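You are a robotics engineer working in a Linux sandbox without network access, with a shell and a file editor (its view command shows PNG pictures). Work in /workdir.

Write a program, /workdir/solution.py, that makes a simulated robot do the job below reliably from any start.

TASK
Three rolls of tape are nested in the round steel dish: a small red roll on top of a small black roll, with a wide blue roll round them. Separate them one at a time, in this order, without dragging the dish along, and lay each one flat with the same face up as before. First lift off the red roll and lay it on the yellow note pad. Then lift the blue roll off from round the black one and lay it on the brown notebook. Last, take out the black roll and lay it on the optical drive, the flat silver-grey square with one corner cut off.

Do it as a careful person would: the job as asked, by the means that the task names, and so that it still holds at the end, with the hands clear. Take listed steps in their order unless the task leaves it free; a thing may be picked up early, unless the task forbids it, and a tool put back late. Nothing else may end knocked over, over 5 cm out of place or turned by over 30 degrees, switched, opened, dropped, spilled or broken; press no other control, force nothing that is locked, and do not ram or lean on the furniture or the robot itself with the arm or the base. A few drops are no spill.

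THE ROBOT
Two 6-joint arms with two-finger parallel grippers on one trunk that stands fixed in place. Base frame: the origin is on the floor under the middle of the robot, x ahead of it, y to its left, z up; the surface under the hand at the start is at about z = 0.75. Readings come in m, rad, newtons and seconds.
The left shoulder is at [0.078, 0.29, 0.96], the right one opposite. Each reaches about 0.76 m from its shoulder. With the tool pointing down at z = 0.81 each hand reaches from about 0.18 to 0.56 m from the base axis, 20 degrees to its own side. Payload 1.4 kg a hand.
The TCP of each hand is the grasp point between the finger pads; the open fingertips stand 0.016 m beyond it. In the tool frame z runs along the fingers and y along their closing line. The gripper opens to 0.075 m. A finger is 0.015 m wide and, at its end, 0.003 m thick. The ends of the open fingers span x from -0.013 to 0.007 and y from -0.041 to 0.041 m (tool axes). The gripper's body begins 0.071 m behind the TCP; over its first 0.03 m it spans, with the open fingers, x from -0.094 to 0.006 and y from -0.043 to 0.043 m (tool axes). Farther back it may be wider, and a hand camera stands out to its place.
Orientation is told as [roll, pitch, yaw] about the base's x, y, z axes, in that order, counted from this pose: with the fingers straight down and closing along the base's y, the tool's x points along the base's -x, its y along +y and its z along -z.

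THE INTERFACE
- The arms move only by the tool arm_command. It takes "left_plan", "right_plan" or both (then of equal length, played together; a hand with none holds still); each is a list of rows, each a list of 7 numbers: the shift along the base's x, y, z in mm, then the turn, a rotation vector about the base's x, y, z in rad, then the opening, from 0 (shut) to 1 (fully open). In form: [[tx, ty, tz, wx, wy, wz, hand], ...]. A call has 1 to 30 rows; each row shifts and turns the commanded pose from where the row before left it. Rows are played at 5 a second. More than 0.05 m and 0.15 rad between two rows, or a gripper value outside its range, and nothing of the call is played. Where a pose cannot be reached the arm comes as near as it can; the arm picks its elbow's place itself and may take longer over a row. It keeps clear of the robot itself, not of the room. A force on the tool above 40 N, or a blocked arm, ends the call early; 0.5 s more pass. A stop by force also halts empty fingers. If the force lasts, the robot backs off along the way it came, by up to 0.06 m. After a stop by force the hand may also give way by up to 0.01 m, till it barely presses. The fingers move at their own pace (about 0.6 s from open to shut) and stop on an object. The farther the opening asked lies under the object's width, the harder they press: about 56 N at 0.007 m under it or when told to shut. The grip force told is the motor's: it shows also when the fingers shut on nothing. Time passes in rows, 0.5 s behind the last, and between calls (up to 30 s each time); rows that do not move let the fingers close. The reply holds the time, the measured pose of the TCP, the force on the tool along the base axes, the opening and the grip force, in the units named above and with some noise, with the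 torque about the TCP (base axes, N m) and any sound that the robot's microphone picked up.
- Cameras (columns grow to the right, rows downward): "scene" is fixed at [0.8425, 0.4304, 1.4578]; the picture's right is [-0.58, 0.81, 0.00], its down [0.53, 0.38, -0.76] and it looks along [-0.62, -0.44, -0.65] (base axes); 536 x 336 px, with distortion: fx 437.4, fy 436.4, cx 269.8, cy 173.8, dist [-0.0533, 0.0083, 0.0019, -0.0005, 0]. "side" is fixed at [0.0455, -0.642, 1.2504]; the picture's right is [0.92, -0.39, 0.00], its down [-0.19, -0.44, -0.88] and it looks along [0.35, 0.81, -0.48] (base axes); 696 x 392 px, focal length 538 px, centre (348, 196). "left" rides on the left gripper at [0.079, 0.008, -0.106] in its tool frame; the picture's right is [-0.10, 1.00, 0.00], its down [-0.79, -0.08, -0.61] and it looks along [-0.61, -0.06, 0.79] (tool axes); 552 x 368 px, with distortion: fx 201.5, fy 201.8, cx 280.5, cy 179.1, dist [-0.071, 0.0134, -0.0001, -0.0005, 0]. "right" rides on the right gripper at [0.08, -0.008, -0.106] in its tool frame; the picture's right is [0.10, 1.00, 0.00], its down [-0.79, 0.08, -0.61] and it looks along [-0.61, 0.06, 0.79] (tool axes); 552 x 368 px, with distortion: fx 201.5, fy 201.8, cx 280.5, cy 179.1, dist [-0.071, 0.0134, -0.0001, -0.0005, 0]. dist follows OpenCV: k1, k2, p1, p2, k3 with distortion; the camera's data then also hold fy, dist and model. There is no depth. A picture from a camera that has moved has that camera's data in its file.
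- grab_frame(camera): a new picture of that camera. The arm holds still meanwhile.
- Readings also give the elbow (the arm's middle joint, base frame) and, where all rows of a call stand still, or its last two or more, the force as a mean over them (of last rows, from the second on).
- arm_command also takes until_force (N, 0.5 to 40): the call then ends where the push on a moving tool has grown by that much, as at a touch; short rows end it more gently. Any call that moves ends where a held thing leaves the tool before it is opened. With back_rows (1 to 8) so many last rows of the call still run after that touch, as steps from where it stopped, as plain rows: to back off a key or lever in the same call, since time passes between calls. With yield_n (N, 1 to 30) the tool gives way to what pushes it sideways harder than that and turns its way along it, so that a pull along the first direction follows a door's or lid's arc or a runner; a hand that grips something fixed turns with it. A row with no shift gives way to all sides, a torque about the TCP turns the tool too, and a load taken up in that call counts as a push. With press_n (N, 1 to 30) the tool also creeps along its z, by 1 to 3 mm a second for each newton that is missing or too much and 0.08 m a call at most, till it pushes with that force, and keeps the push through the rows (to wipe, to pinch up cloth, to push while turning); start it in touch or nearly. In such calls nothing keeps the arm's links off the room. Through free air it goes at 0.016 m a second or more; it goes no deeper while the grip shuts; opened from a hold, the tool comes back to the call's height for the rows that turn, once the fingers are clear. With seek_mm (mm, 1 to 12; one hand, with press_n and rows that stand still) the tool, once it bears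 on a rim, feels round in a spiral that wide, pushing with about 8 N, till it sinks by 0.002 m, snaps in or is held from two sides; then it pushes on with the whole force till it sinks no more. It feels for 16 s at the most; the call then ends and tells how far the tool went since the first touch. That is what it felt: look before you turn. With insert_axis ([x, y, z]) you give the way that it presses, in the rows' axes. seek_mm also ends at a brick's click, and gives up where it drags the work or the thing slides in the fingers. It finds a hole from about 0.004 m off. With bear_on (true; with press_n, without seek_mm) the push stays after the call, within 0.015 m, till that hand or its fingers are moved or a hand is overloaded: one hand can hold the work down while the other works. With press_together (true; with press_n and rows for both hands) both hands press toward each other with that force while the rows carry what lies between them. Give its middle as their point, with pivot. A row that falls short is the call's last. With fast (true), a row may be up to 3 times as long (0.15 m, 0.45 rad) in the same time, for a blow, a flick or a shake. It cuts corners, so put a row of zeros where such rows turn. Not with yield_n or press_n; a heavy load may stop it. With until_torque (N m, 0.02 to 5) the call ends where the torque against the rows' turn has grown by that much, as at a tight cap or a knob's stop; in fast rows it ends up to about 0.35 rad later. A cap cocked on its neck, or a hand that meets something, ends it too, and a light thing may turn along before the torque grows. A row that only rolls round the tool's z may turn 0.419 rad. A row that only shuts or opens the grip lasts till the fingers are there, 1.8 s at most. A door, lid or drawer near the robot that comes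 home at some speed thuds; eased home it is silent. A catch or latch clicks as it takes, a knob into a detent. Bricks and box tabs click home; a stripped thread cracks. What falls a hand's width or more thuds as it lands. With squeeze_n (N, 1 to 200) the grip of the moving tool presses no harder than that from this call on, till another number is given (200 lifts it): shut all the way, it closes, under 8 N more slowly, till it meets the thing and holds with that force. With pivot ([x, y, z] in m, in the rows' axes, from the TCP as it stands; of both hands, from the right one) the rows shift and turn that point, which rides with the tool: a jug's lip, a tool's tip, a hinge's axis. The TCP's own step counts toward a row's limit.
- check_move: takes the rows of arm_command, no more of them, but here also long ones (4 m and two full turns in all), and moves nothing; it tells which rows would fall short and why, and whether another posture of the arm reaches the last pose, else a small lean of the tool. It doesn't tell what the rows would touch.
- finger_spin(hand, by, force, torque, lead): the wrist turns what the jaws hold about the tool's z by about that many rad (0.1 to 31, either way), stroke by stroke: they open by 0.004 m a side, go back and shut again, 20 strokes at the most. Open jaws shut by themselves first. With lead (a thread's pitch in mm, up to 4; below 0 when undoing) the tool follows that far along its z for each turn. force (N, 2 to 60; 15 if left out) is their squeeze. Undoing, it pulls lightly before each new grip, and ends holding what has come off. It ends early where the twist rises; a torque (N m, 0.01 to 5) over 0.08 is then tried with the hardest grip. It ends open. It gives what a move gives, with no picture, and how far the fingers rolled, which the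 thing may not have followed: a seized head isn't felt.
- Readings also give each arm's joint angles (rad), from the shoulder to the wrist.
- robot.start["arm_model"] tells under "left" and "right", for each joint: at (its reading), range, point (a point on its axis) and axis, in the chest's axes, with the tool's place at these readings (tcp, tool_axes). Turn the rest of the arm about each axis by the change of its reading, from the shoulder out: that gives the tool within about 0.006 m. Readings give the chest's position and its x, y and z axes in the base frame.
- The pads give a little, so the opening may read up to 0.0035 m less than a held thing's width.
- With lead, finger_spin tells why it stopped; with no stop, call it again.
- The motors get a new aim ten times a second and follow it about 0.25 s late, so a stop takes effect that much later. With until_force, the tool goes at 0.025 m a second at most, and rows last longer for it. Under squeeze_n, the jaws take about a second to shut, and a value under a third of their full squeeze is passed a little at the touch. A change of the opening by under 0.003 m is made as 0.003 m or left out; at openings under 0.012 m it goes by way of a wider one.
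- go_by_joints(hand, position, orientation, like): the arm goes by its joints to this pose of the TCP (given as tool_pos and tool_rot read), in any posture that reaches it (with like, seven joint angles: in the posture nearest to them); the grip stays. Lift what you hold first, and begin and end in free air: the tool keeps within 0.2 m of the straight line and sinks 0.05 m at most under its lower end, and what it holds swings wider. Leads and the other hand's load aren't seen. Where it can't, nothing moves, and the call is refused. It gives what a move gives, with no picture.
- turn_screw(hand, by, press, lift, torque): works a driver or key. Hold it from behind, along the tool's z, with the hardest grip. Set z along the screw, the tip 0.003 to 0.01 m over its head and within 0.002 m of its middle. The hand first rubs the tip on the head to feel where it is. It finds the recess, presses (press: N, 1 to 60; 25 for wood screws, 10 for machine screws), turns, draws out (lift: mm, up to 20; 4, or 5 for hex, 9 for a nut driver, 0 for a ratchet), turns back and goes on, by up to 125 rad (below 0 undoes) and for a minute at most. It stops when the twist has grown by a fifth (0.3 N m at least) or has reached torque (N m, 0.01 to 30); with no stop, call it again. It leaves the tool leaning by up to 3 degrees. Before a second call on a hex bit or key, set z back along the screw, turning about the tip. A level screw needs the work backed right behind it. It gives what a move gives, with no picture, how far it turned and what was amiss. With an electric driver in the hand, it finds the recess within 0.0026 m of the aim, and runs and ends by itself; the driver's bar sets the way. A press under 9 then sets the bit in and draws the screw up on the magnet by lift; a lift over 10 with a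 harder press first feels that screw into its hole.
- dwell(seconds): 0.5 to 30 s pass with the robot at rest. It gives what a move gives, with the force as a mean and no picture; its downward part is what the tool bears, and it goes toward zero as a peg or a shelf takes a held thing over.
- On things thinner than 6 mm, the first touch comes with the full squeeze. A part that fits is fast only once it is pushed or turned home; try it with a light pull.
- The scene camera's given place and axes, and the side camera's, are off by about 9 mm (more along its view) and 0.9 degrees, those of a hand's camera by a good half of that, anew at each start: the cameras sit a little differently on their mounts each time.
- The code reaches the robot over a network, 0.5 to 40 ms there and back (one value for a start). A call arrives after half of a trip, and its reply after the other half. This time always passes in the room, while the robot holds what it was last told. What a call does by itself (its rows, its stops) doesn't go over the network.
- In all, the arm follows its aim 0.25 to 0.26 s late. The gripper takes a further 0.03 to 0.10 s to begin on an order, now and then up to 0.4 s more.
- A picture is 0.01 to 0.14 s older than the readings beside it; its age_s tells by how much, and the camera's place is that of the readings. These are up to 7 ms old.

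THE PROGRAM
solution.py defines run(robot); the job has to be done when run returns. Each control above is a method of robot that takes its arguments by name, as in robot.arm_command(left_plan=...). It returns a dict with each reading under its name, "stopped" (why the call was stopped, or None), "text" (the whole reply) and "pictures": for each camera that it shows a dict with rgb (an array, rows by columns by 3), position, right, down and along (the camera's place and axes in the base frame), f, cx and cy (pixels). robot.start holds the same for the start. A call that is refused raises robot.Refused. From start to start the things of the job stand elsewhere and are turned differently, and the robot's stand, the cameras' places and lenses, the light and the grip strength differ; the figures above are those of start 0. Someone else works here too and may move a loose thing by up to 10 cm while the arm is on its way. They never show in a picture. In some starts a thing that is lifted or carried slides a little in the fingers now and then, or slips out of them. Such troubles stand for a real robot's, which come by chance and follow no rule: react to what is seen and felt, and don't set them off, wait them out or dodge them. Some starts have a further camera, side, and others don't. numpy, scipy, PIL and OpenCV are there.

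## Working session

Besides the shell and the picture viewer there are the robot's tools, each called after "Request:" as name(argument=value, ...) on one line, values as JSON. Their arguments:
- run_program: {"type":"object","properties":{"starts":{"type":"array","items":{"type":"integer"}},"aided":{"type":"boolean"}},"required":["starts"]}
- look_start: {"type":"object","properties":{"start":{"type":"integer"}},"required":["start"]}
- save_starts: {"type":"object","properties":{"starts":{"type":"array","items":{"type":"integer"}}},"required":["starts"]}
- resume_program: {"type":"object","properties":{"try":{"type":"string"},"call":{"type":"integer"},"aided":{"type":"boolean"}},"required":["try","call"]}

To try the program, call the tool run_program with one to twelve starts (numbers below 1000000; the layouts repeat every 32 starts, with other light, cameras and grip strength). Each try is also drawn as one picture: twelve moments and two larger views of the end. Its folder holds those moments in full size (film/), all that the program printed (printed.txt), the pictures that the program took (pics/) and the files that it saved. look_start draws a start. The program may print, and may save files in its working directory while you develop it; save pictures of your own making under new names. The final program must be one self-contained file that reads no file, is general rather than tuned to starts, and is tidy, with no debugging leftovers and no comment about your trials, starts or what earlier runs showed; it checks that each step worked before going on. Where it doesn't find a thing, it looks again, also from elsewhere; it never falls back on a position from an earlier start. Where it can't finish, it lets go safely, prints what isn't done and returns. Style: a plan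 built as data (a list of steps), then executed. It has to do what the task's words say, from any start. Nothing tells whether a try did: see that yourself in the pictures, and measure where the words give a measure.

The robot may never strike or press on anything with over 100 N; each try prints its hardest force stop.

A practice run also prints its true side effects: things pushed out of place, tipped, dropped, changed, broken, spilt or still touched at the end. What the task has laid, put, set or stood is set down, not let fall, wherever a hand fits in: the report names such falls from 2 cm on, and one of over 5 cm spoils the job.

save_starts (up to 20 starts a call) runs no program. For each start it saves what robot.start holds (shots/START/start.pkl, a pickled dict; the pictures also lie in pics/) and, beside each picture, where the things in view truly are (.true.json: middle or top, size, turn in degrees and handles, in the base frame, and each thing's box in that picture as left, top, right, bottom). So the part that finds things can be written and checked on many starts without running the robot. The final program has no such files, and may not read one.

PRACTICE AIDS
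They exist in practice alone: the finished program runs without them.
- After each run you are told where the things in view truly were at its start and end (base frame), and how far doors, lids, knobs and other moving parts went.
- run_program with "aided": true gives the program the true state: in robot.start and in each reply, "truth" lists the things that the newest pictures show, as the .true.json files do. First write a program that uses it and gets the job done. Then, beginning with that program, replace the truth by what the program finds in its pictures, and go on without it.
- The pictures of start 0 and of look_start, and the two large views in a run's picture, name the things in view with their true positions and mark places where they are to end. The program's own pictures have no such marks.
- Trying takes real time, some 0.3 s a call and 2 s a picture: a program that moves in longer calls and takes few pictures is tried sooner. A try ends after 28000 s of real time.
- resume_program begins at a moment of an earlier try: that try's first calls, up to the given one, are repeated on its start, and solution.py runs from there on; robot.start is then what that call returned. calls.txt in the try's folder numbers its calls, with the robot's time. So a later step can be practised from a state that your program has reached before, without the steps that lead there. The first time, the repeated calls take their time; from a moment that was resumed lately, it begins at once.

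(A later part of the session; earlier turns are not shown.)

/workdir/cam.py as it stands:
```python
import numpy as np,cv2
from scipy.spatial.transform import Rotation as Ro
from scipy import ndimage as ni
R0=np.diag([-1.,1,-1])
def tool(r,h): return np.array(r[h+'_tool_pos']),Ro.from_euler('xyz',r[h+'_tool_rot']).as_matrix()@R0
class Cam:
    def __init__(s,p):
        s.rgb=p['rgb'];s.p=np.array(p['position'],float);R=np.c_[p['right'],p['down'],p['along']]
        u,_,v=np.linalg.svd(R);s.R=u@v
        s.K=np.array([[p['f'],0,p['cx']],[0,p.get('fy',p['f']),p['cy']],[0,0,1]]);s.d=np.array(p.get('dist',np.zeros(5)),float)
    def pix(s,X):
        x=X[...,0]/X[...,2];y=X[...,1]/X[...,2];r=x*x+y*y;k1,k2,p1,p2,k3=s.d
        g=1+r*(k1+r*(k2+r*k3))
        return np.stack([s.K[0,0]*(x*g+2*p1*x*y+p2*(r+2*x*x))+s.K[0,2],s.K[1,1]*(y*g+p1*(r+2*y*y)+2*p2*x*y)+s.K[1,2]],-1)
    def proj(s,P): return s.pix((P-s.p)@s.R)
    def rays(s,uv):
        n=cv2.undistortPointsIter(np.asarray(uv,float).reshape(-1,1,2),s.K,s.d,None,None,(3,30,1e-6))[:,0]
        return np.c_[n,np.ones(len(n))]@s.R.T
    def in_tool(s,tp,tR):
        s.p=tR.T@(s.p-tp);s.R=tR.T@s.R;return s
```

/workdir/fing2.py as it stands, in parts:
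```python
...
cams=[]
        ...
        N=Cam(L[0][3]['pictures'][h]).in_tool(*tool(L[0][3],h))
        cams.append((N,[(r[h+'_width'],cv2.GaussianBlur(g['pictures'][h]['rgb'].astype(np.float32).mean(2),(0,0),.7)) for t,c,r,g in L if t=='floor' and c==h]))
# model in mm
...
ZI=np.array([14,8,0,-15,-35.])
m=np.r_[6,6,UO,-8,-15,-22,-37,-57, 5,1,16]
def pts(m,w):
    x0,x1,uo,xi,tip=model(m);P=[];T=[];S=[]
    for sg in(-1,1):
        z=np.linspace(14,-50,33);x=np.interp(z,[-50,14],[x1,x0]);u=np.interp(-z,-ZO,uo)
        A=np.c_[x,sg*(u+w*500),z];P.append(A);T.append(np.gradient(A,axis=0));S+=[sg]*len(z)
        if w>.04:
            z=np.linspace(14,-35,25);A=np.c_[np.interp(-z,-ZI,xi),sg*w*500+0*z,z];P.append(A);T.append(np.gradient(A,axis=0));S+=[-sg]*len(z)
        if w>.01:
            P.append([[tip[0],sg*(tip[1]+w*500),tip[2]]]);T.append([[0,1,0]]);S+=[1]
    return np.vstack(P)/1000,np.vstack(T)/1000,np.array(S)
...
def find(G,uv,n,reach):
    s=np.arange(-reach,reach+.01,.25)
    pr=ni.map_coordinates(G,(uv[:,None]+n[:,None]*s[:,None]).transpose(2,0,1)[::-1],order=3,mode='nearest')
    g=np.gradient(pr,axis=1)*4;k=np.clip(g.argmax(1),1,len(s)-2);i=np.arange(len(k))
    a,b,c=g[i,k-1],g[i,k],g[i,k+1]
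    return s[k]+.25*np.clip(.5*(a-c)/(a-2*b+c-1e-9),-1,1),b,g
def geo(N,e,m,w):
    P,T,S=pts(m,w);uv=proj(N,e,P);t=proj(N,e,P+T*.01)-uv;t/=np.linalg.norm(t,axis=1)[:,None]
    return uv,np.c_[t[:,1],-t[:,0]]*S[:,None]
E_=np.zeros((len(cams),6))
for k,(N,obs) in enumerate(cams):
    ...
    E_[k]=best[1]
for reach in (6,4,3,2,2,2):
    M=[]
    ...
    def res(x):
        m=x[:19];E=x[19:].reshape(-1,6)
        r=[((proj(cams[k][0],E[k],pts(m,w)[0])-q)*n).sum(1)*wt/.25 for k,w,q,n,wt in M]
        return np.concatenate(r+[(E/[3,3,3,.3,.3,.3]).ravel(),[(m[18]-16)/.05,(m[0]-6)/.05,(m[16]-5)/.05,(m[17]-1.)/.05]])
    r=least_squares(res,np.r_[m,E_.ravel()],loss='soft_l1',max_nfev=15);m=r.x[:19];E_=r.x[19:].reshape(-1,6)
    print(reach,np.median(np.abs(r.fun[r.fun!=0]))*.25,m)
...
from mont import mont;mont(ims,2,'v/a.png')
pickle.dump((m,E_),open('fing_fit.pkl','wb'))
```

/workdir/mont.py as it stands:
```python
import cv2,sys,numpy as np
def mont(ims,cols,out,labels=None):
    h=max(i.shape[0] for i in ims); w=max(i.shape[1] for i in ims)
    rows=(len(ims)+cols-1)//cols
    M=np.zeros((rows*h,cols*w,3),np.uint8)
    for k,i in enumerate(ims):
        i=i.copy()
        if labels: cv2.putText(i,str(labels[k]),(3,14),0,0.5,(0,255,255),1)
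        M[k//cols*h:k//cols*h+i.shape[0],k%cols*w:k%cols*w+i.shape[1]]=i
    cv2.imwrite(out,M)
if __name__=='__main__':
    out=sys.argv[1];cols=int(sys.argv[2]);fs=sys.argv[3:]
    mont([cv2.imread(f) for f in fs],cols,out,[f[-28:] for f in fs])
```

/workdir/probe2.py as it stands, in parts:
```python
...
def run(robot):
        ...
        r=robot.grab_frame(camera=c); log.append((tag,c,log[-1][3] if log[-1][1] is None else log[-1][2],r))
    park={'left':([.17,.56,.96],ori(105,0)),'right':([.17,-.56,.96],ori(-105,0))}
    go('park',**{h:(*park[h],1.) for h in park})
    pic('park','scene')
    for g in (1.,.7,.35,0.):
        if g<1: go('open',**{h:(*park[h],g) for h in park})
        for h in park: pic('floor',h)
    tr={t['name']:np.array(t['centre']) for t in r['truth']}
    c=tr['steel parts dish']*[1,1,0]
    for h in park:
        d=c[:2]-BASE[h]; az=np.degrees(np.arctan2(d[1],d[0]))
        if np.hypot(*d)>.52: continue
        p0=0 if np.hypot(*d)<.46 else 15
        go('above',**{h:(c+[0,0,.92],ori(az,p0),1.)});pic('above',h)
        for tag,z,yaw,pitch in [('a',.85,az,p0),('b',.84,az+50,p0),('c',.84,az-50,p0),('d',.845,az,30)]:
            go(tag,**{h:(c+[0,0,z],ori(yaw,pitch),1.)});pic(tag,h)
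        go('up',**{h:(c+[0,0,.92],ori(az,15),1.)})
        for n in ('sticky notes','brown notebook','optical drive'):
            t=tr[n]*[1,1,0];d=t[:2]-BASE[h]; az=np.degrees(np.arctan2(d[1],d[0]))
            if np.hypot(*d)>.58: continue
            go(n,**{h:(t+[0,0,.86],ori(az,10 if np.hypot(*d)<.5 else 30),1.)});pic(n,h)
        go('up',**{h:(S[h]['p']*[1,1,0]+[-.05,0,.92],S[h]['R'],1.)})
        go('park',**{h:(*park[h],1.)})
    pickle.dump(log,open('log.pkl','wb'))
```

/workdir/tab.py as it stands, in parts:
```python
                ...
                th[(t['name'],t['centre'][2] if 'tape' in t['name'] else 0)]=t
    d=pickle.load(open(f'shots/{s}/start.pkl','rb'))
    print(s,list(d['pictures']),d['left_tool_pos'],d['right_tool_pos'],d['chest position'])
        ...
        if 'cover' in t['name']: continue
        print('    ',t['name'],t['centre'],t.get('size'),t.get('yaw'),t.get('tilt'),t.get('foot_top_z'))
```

View /workdir/v/a.png

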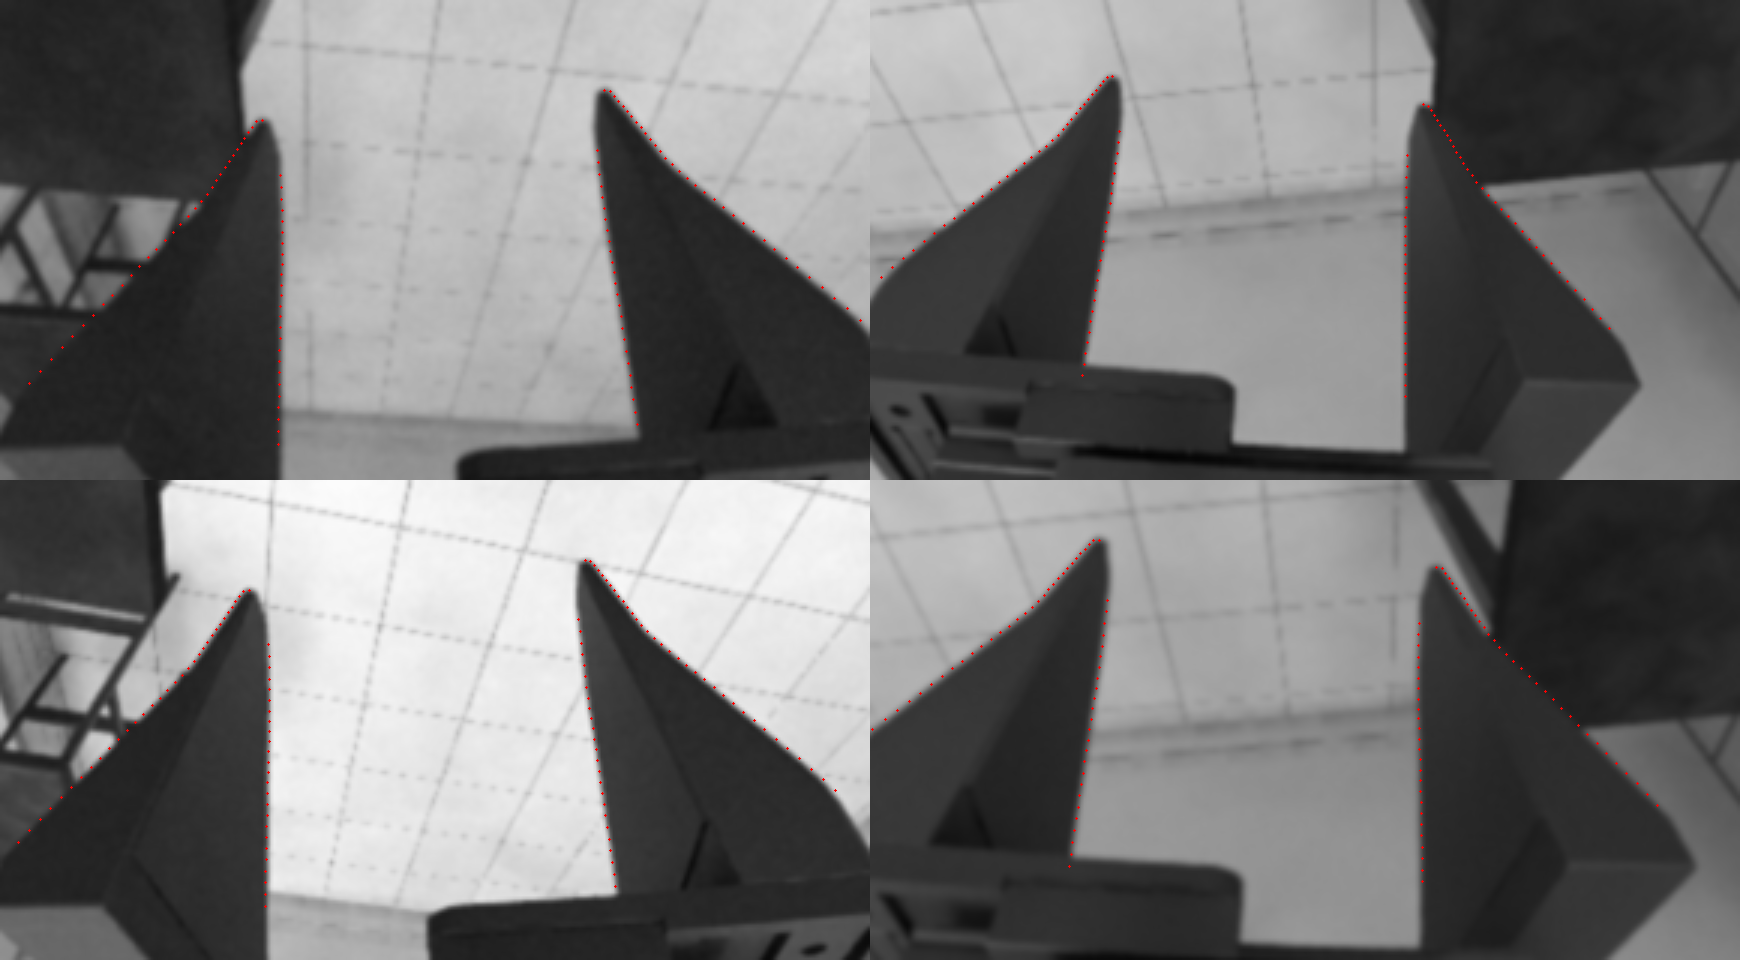

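```bash
cd /workdir; python3 - <<'E'
src=open('fing2.py').read()
exec(src[:src.index('E_=np.zeros')])
m,E_=pickle.load(open('fing_fit.pkl','rb'))
for k in (0,2,3,5,8,9):
    N,obs=cams[k]
    for w,G in obs:
        uv,n=geo(N,E_[k],m,w);o,st,_=find(G,uv,n,3);o[st<15]=np.nan
        o=o.reshape(2,-1)
        import warnings;warnings.simplefilter('ignore')
        f=lambda a:' '.join('%5.2f'%np.nanmedian(x) for x in np.array_split(a,3)) if len(a)>2 else ''
        print(k,'LR'[k%2],w,' | '.join(f(a[:33])+' in '+f(a[33:58])+' tip %.2f'%a[-1] for a in o))
E
```

```text
0 L 0.0749 -0.46 -0.17 -0.59 in  0.07  0.26  0.76 tip 0.01 | -0.47 -0.36 -0.46 in  0.11  0.07  0.04 tip 0.26
0 L 0.0528  0.01  0.02  0.03 in -0.22 -0.19 -0.37 tip -0.02 |  0.06  0.16  0.21 in -0.06 -0.52 -1.06 tip 0.09
0 L 0.0258  0.73  0.77  0.83 in  tip 0.06 |  0.69  0.92  1.05 in  tip 0.10
0 L 0.0 -0.33 -0.23 -0.23 in  tip 0.28 | -0.40 -0.27 -0.24 in  tip -0.40
2 L 0.0749 -0.31 -0.25 -0.13 in -0.02  0.06  0.63 tip 0.04 | -0.18 -0.24 -0.38 in  0.20  0.06 -0.02 tip -0.00
2 L 0.053  0.06  0.07  0.12 in -0.26 -0.17 -0.00 tip -0.07 |  0.20  0.15  0.08 in  0.29 -0.26 -0.88 tip 0.11
2 L 0.026  0.58  0.68  0.80 in  tip -0.27 |  0.83  0.81  0.95 in  tip -0.09
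2 L 0.0 -0.31 -0.33 -0.23 in  tip 0.08 | -0.18 -0.25 -0.26 in  tip -0.39
3 R 0.0749 -0.21 -0.25 -0.37 in  0.16  0.12 -0.12 tip -0.00 | -0.24 -0.27 -0.23 in  0.03  0.15  0.58 tip -0.15
3 R 0.053  0.18  0.07  0.09 in  0.22 -0.26 -0.79 tip -0.11 |  0.07  0.08  0.09 in -0.26 -0.18 -0.14 tip -0.04
3 R 0.026  0.79  0.76  0.87 in  tip 0.04 |  0.62  0.59  0.75 in  tip -0.27
3 R 0.0 -0.18 -0.27 -0.27 in  tip -0.47 | -0.29 -0.36 -0.26 in  tip 0.06
5 R 0.0751 -0.49 -0.44 -0.47 in  0.08  0.07  0.00 tip 0.27 | -0.48 -0.89 -0.57 in  0.01  0.20  0.56 tip 0.13
5 R 0.0529  0.10  0.15  0.14 in -0.14 -0.55 -1.04 tip 0.27 |  0.03  0.10  0.08 in -0.28 -0.29 -0.36 tip 0.20
5 R 0.0259  0.69  0.74  0.96 in  tip 0.11 |  0.67  0.72  0.78 in  tip 0.20
5 R 0.0 -0.36 -0.25 -0.20 in  tip -0.66 | -0.31 -0.29 -0.20 in  tip 0.24
8 L 0.0749 -0.52 -0.32 -0.17 in  0.04  0.17  0.59 tip 0.20 | -0.32 -0.27 -0.39 in  0.16  0.02 -0.12 tip 0.45
8 L 0.0529 -0.01  0.06  0.06 in -0.24 -0.35 -0.56 tip 0.25 |  0.12  0.18  0.12 in  0.13 -0.46 -0.81 tip 0.30
8 L 0.0259  0.56  0.62  0.75 in  tip 0.29 |  0.66  0.76  0.84 in  tip 0.22
8 L 0.0 -0.37 -0.31 -0.28 in  tip 0.17 | -0.35 -0.32 -0.24 in  tip -0.56
9 R 0.0749 -0.39 -0.33 -0.33 in  0.11  0.10  0.02 tip 0.03 |   nan   nan -0.31 in  0.21  0.22  0.50 tip nan
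9 R 0.0529  0.08  0.10  0.15 in  0.03 -0.42 -0.91 tip -0.01 |  0.03 -0.14  0.39 in -0.14 -0.19 -0.21 tip -0.12
9 R 0.0259  0.77  0.71  0.88 in  tip -0.08 |  0.72  0.71  0.87 in  tip -0.33
9 R 0.0 -0.29 -0.29 -0.20 in  tip -0.63 | -0.20 -0.28 -0.13 in  tip 0.30
```

```bash
cd /workdir; python3 - <<'E'
s=open('fing2.py').read()
s=s.replace("if t=='floor' and c==h]","if t=='floor' and c==h and r[h+'_width']>.01]")
s=s.replace("m=np.r_[6,6,UO,-8,-15,-22,-37,-57, 5,1,16]","m=np.r_[6,6,UO,-8,-15,-22,-37,-57, 5,1,16,0,0]")
s=s.replace("sg*w*500+0*z,z]","sg*(w*500+np.interp(z,[-35,14],m[19:21])),z]")
s=s.replace("x[:19];E=x[19:]","x[:21];E=x[21:]").replace("m=r.x[:19];E_=r.x[19:]","m=r.x[:21];E_=r.x[21:]")
s=s.replace("(m[17]-1.)/.05]","(m[17]-1.5)/.3]").replace("for reach in (6,4,3,2,2,2)","for reach in (6,4,3,2)")
open('fing2.py','w').write(s)
E
python3 fing2.py
```

```text
6 0.08219524833118907 [  5.69   5.84   2.91   4.56   6.32   7.17   8.86  13.05  17.25  21.42  23.05  -4.34 -12.59 -21.04 -33.44 -51.1    5.09   1.3   16.02   2.66  -0.13]
4 0.07458994599841468 [  5.93   6.21   2.88   4.5    6.27   7.08   8.62  12.84  16.98  21.2   23.06  -3.33 -11.41 -20.19 -32.84 -50.2    5.06   1.5   16.02   2.34  -0.18]
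3 0.07166274744315856 [  5.99   6.33   2.84   4.47   6.23   7.05   8.5   12.72  16.85  21.05  22.91  -2.78 -11.08 -19.84 -32.48 -49.73   5.01   1.5   16.     2.3   -0.16]
2 0.07043850287820214 [  6.01   6.37   2.82   4.47   6.22   7.05   8.46  12.68  16.82  21.    22.88  -2.35 -11.01 -19.74 -32.37 -49.6    4.99   1.5   15.99   2.3   -0.16]
[[ 2.46 -1.74  6.48 -0.02  0.31  0.29]
 [ 8.4   6.02 -7.91  0.35 -0.29 -0.32]
 [ 1.84  2.07  3.3  -0.06 -0.04  0.12]
 [ 2.65 -2.11 -2.36 -0.16  0.3  -0.13]
 [ 4.96  0.03 -2.13 -0.18 -0.1  -0.29]
 [-2.03  3.99 -0.52 -0.8  -0.08 -0.27]
 [-2.95 -2.02  5.32 -0.37  0.19 -0.36]
 [-0.66 -0.66  1.18  0.3  -0.11  0.04]
 [ 2.53 -0.48 -4.92  0.32 -0.13  0.12]
 [ 3.03  4.68 -1.43 -0.31  0.34 -0.28]
 [ 3.15  2.42  0.76 -0.57  0.01 -0.04]
 [-1.9   1.07 12.61 -0.35  0.05  0.15]] [ 1.79  1.11  0.86 -0.15  0.04 -0.08]
```

```bash
cd /workdir; cat > ortho.py <<'E'
import pickle,json,glob
from cam import *
from mont import mont
def truth(s):
    th={}
    for f in glob.glob(f'shots/{s}/pics/*.true.json'):
        for t in json.load(open(f))['things']: th[t['name']]=t
    return th
def patch(C,c,yaw,z,half=.11,res=.002):
    a=np.arange(-half,half,res);X,Y=np.meshgrid(a,-a);R=Ro.from_euler('z',yaw,degrees=True).as_matrix()
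    P=np.stack([X,Y,0*X],-1)@R.T+[c[0],c[1],z];uv=C.proj(P).astype(np.float32)
    return cv2.remap(C.rgb[...,::-1].copy(),uv[...,0],uv[...,1],cv2.INTER_LINEAR)
if __name__=='__main__':
    ims=[]
    for s in range(40):
        d=pickle.load(open(f'shots/{s}/start.pkl','rb'));T=truth(s);C=Cam(d['pictures']['scene'])
        for n in ('sticky notes','brown notebook','optical drive','steel parts dish'):
            t=T[n];ims.append(patch(C,t['centre'],t['yaw'],t['foot_top_z'][1],.1))
    mont(ims,16,'v/a.png')
    L=pickle.load(open('runs/005_start1/log.pkl','rb'));ims=[]
    T=truth(1)
    for t,c,r,g in L:
        if c and t in T: ims.append(patch(Cam(g['pictures'][c]),T[t]['centre'],T[t]['yaw'],T[t]['foot_top_z'][1],.1,.0005))
    mont(ims[:4],4,'v/b.png')
E
python3 ortho.py
```

```text
(no output)
```

View /workdir/v/a.png

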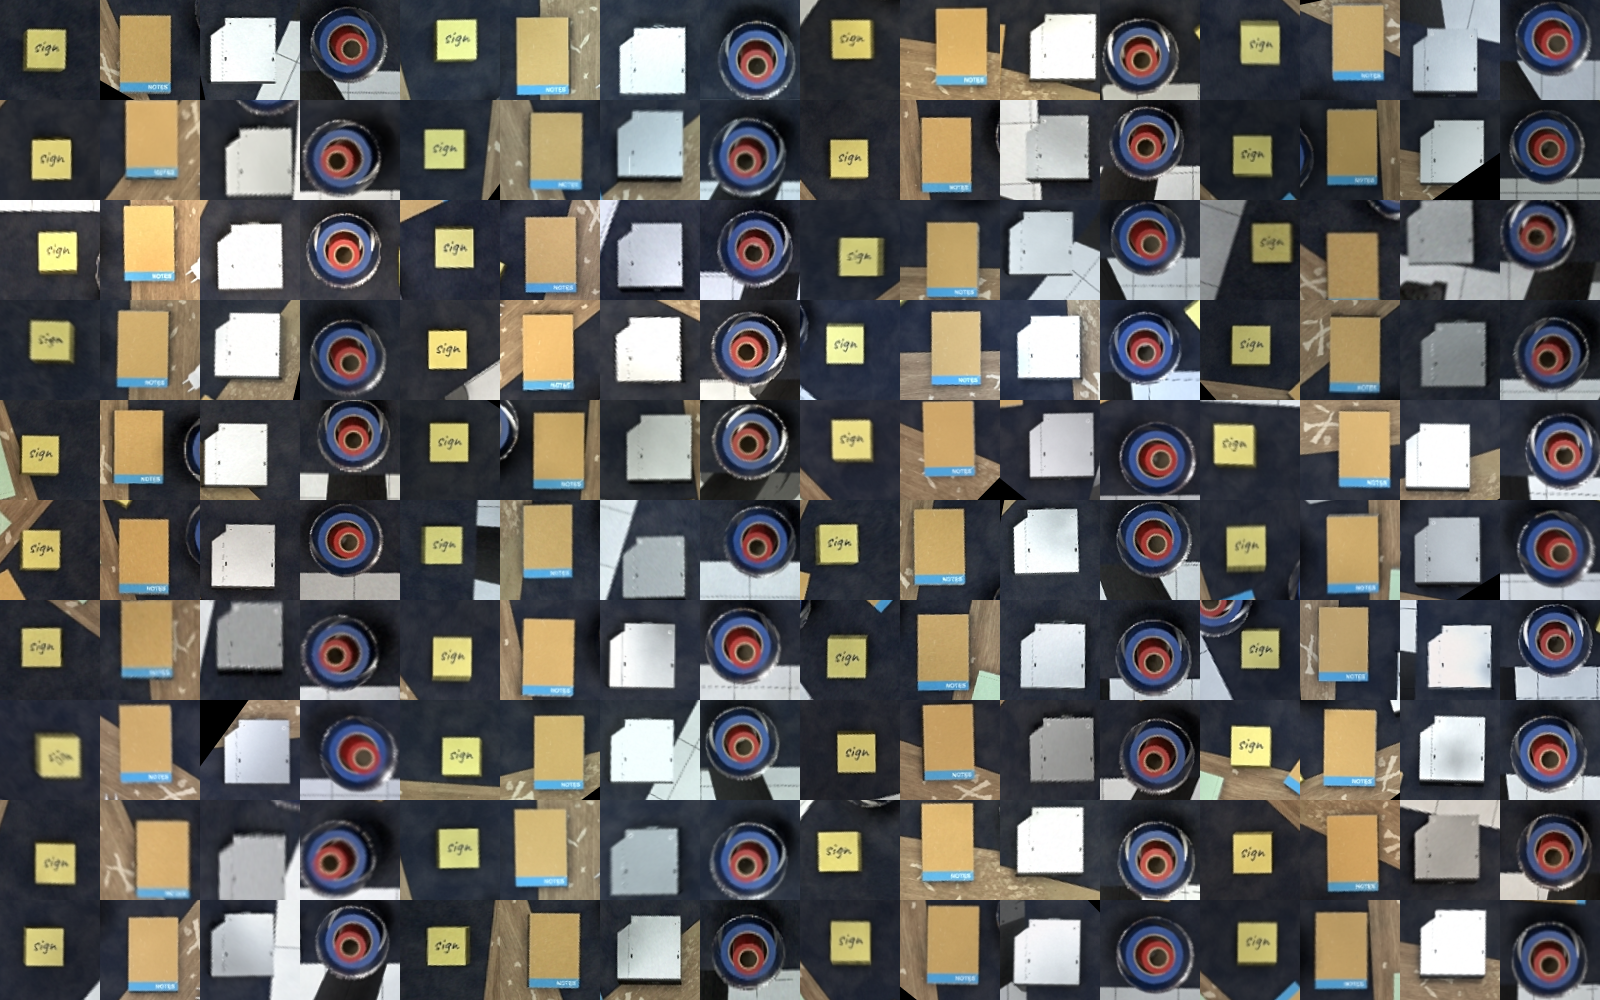

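View /workdir/v/b.png

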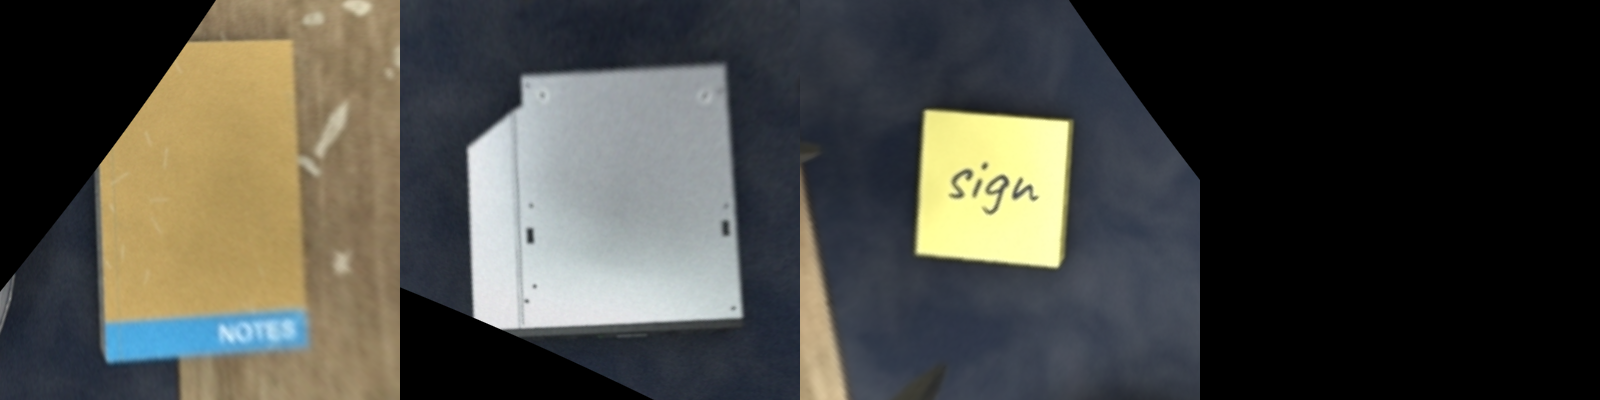

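```bash
cd /workdir; cat > cols.py <<'E'
import pickle,json,glob
from cam import *
np.set_printoptions(precision=2,suppress=True,linewidth=150)
D={}
mounts=set()
for s in range(40):
    d=pickle.load(open(f'shots/{s}/start.pkl','rb'))
    for h in ('left','right'):
        N=Cam(d['pictures'][h]).in_tool(*tool(d,h));mounts.add((h,tuple((N.p*500).round()*2),N.K[0,0],N.rgb.shape))
    for c,p in d['pictures'].items():
        rgb=cv2.GaussianBlur(p['rgb'],(0,0),.7).astype(float);C=Cam(p)
        for t in json.load(open(f'shots/{s}/pics/000_{c}.true.json'))['things']:
            b=t['box'];n=t['name']
            if b[0]<0 or b[1]<0 or b[2]>=rgb.shape[1] or b[3]>=rgb.shape[0] or c=='side': continue
            if c!='scene' and b[3]>170: continue
            x=(b[0]+b[2])//2;y=(b[1]+b[3])//2;w=(b[2]-b[0])//5;hh=max(1,(b[3]-b[1])//5)
            A=rgb[b[1]:b[3],b[0]:b[2]].reshape(-1,3)
            if n in('sticky notes','brown notebook','optical drive'): D.setdefault(n,[]).append(np.median(rgb[y-hh:y+hh,x-w:x+w].reshape(-1,3),0))
            if n=='brown notebook': D.setdefault('strip',[]).append(np.median(A[np.argsort(A[:,0]-A[:,2]-A[:,1]*.3)[:len(A)//40]],0))
            if n=='masking tape':
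                D.setdefault('blue',[]).append(np.median(A[np.argsort(A[:,0]-A[:,2])[:len(A)//4]],0))
                D.setdefault('red',[]).append(np.median(A[np.argsort(A[:,1]-A[:,0])[:len(A)//8]],0))
        if c=='scene':
            for n,P in [('mat',[[x,y,.75] for x in(.37,.4,.43) for y in np.arange(-.4,.4,.02)]),('wood',[[x,y,.75] for x in(.68,.7,.72) for y in np.arange(-.3,.4,.02)]),('floor',[[x,y,.75] for x in(.2,.17) for y in np.arange(-.4,.4,.02)])]:
                uv=C.proj(np.array(P)).astype(int);ok=(uv>=0).all(1)&(uv<rgb.shape[1::-1]).all(1)
                if ok.sum()>10: D.setdefault(n,[]).append(np.median(rgb[uv[ok,1],uv[ok,0]],0))
print(mounts)
for n,A in D.items():
    A=np.array(A);H=cv2.cvtColor((A[None]/255).astype(np.float32),cv2.COLOR_RGB2HSV)[0]
    if n=='red': H[:,0]=(H[:,0]+180)%360-180
    print(n,len(A),np.median(A,0),'\n   H',np.percentile(H[:,0],[0,5,50,95,100]),'S',np.percentile(H[:,1],[0,5,50,95,100]),'V',np.percentile(H[:,2],[0,5,50,95,100]))
E
python3 cols.py
```

```text
Traceback (most recent call last):
  File "/workdir/cols.py", line 13, in <module>
    b=t['box'];n=t['name']
      ~^^^^^^^
KeyError: 'box'
```

```bash
cd /workdir; sed -i "s/b=t\['box'\];n/b=t.get('box',[-1]*4);n/" cols.py; python3 cols.py 2>&1 | sed 's/np.float64//g' | cut -c1-600
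```

```text
{('right', ((78.0), (-8.0), (-106.0)), (201.5), (368, 552, 3)), ('right', ((80.0), (-6.0), (-106.0)), (201.5), (368, 552, 3)), ('left', ((80.0), (8.0), (-106.0)), (201.5), (368, 552, 3)), ('left', ((78.0), (8.0), (-106.0)), (201.5), (368, 552, 3)), ('left', ((80.0), (8.0), (-108.0)), (201.5), (368, 552, 3)), ('right', ((80.0), (-8.0), (-106.0)), (201.5), (368, 552, 3)), ('left', ((82.0), (8.0), (-106.0)), (201.5), (368, 552, 3)), ('right', ((78.0), (-8.0), (-102.0)), (201.5), (368, 552, 3))}
sticky notes 50 [202.  192.5 121.5] 
   H [48.35 50.03 54.71 63.41 66.75] S [0.3  0.32 0.39 0.47 0.49] V [0.57 0.67 0.79 0.92 0.97]
blue 59 [ 69.  92. 143.] 
   H [218.78 220.   221.77 223.84 228.75] S [0.37 0.42 0.52 0.61 0.64] V [0.42 0.48 0.56 0.7  0.74]
red 59 [163.  75.  69.] 
   H [-3.85 -0.11  2.58  5.49  6.98] S [0.44 0.49 0.57 0.7  0.74] V [0.49 0.54 0.64 0.82 0.93]
optical drive 51 [232. 237. 240.] 
   H [  0.    0.  180.  217.5 230. ] S [0.   0.   0.03 0.1  0.14] V [0.53 0.62 0.94 1.   1.  ]
mat 40 [42.  46.  55.5] 
   H [213.6  214.73 223.25 235.42 250.  ] S [0.09 0.14 0.25 0.33 0.37] V [0.17 0.17 0.22 0.27 0.29]
wood 36 [147.   127.75 100.  ] 
   H [29.35 30.88 34.44 40.91 48.57] S [0.19 0.25 0.32 0.4  0.4 ] V [0.45 0.45 0.58 0.67 0.78]
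floor 40 [192.5  200.25 200.25] 
   H [ 28.89  30.   195.68 221.65 300.  ] S [0.01 0.01 0.05 0.12 0.17] V [0.25 0.28 0.79 0.99 1.  ]
brown notebook 39 [200. 168. 108.] 
   H [ 32.46  35.15  38.49  60.83 198.46] S [0.15 0.27 0.46 0.5  0.53] V [0.34 0.44 0.78 0.86 0.97]
strip 39 [ 93. 164. 205.] 
   H [192.5  197.13 202.96 215.65 225.  ] S [0.15 0.25 0.56 0.63 0.64] V [0.17 0.2  0.8  0.93 0.99]
```

```bash
cd /workdir; python3 - <<'E'
import pickle,glob
from cam import *
np.set_printoptions(precision=1,suppress=True,linewidth=170)
for h in ('left','right'):
    A=[]
    for s in range(40):
        d=pickle.load(open(f'shots/{s}/start.pkl','rb'))
        N=Cam(d['pictures'][h]).in_tool(*tool(d,h));A.append(np.r_[N.p*1000,np.degrees(Ro.from_matrix(N.R).as_rotvec())])
    A=np.array(A);print(h,np.median(A,0).round(2).tolist(),A.std(0).round(2).tolist(),np.abs(A-np.median(A,0)).max(0))
L=pickle.load(open('runs/005_start10/log.pkl','rb'))
for t,c,r,g in L:
    if t=='start': r=g;c='left'
    if c=='left':
        N=Cam(g['pictures'][c]).in_tool(*tool(r,c));print(t,N.p*1000,np.degrees(Ro.from_matrix(N.R).as_rotvec()),g['pictures'][c]['age_s'])
print({k:v for k,v in g['pictures'][list(g['pictures'])[0]].items() if k!='rgb'} if g['pictures'] else '')
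E
```

```text
left [79.58, 7.79, -106.73, -28.46, -31.36, 91.78] [0.57, 0.38, 0.33, 0.06, 0.06, 0.06] [2.  0.7 1.4 0.1 0.1 0.1]
right [79.46, -7.89, -105.56, -30.59, -27.73, 81.09] [0.44, 0.36, 0.47, 0.06, 0.06, 0.06] [1.9 1.  2.7 0.2 0.1 0.1]
start [  79.6    7.3 -106.5] [-28.6 -31.4  91.8] 0.023
floor [  79.5    7.7 -106.7] [-28.3 -31.3  91.7] 0.025
floor [  79.6    7.8 -106.7] [-28.3 -31.4  91.7] 0.03
floor [  79.7    7.9 -106.8] [-28.3 -31.4  91.8] 0.046
floor [  80.     7.8 -106.7] [-28.4 -31.4  91.7] 0.041
above [  79.6    7.7 -106.7] [-28.6 -31.4  91.8] 0.029
a [  79.4    7.1 -106.8] [-28.5 -31.3  91.8] 0.041
b [  79.8    7.6 -106.7] [-28.5 -31.4  91.8] 0.039
c [  79.1    7.6 -107. ] [-28.6 -31.2  92. ] 0.025
d [  79.3    7.4 -106.2] [-28.6 -31.4  91.8] 0.022
optical drive [  79.7    7.2 -106.5] [-28.5 -31.4  91.7] 0.026
```

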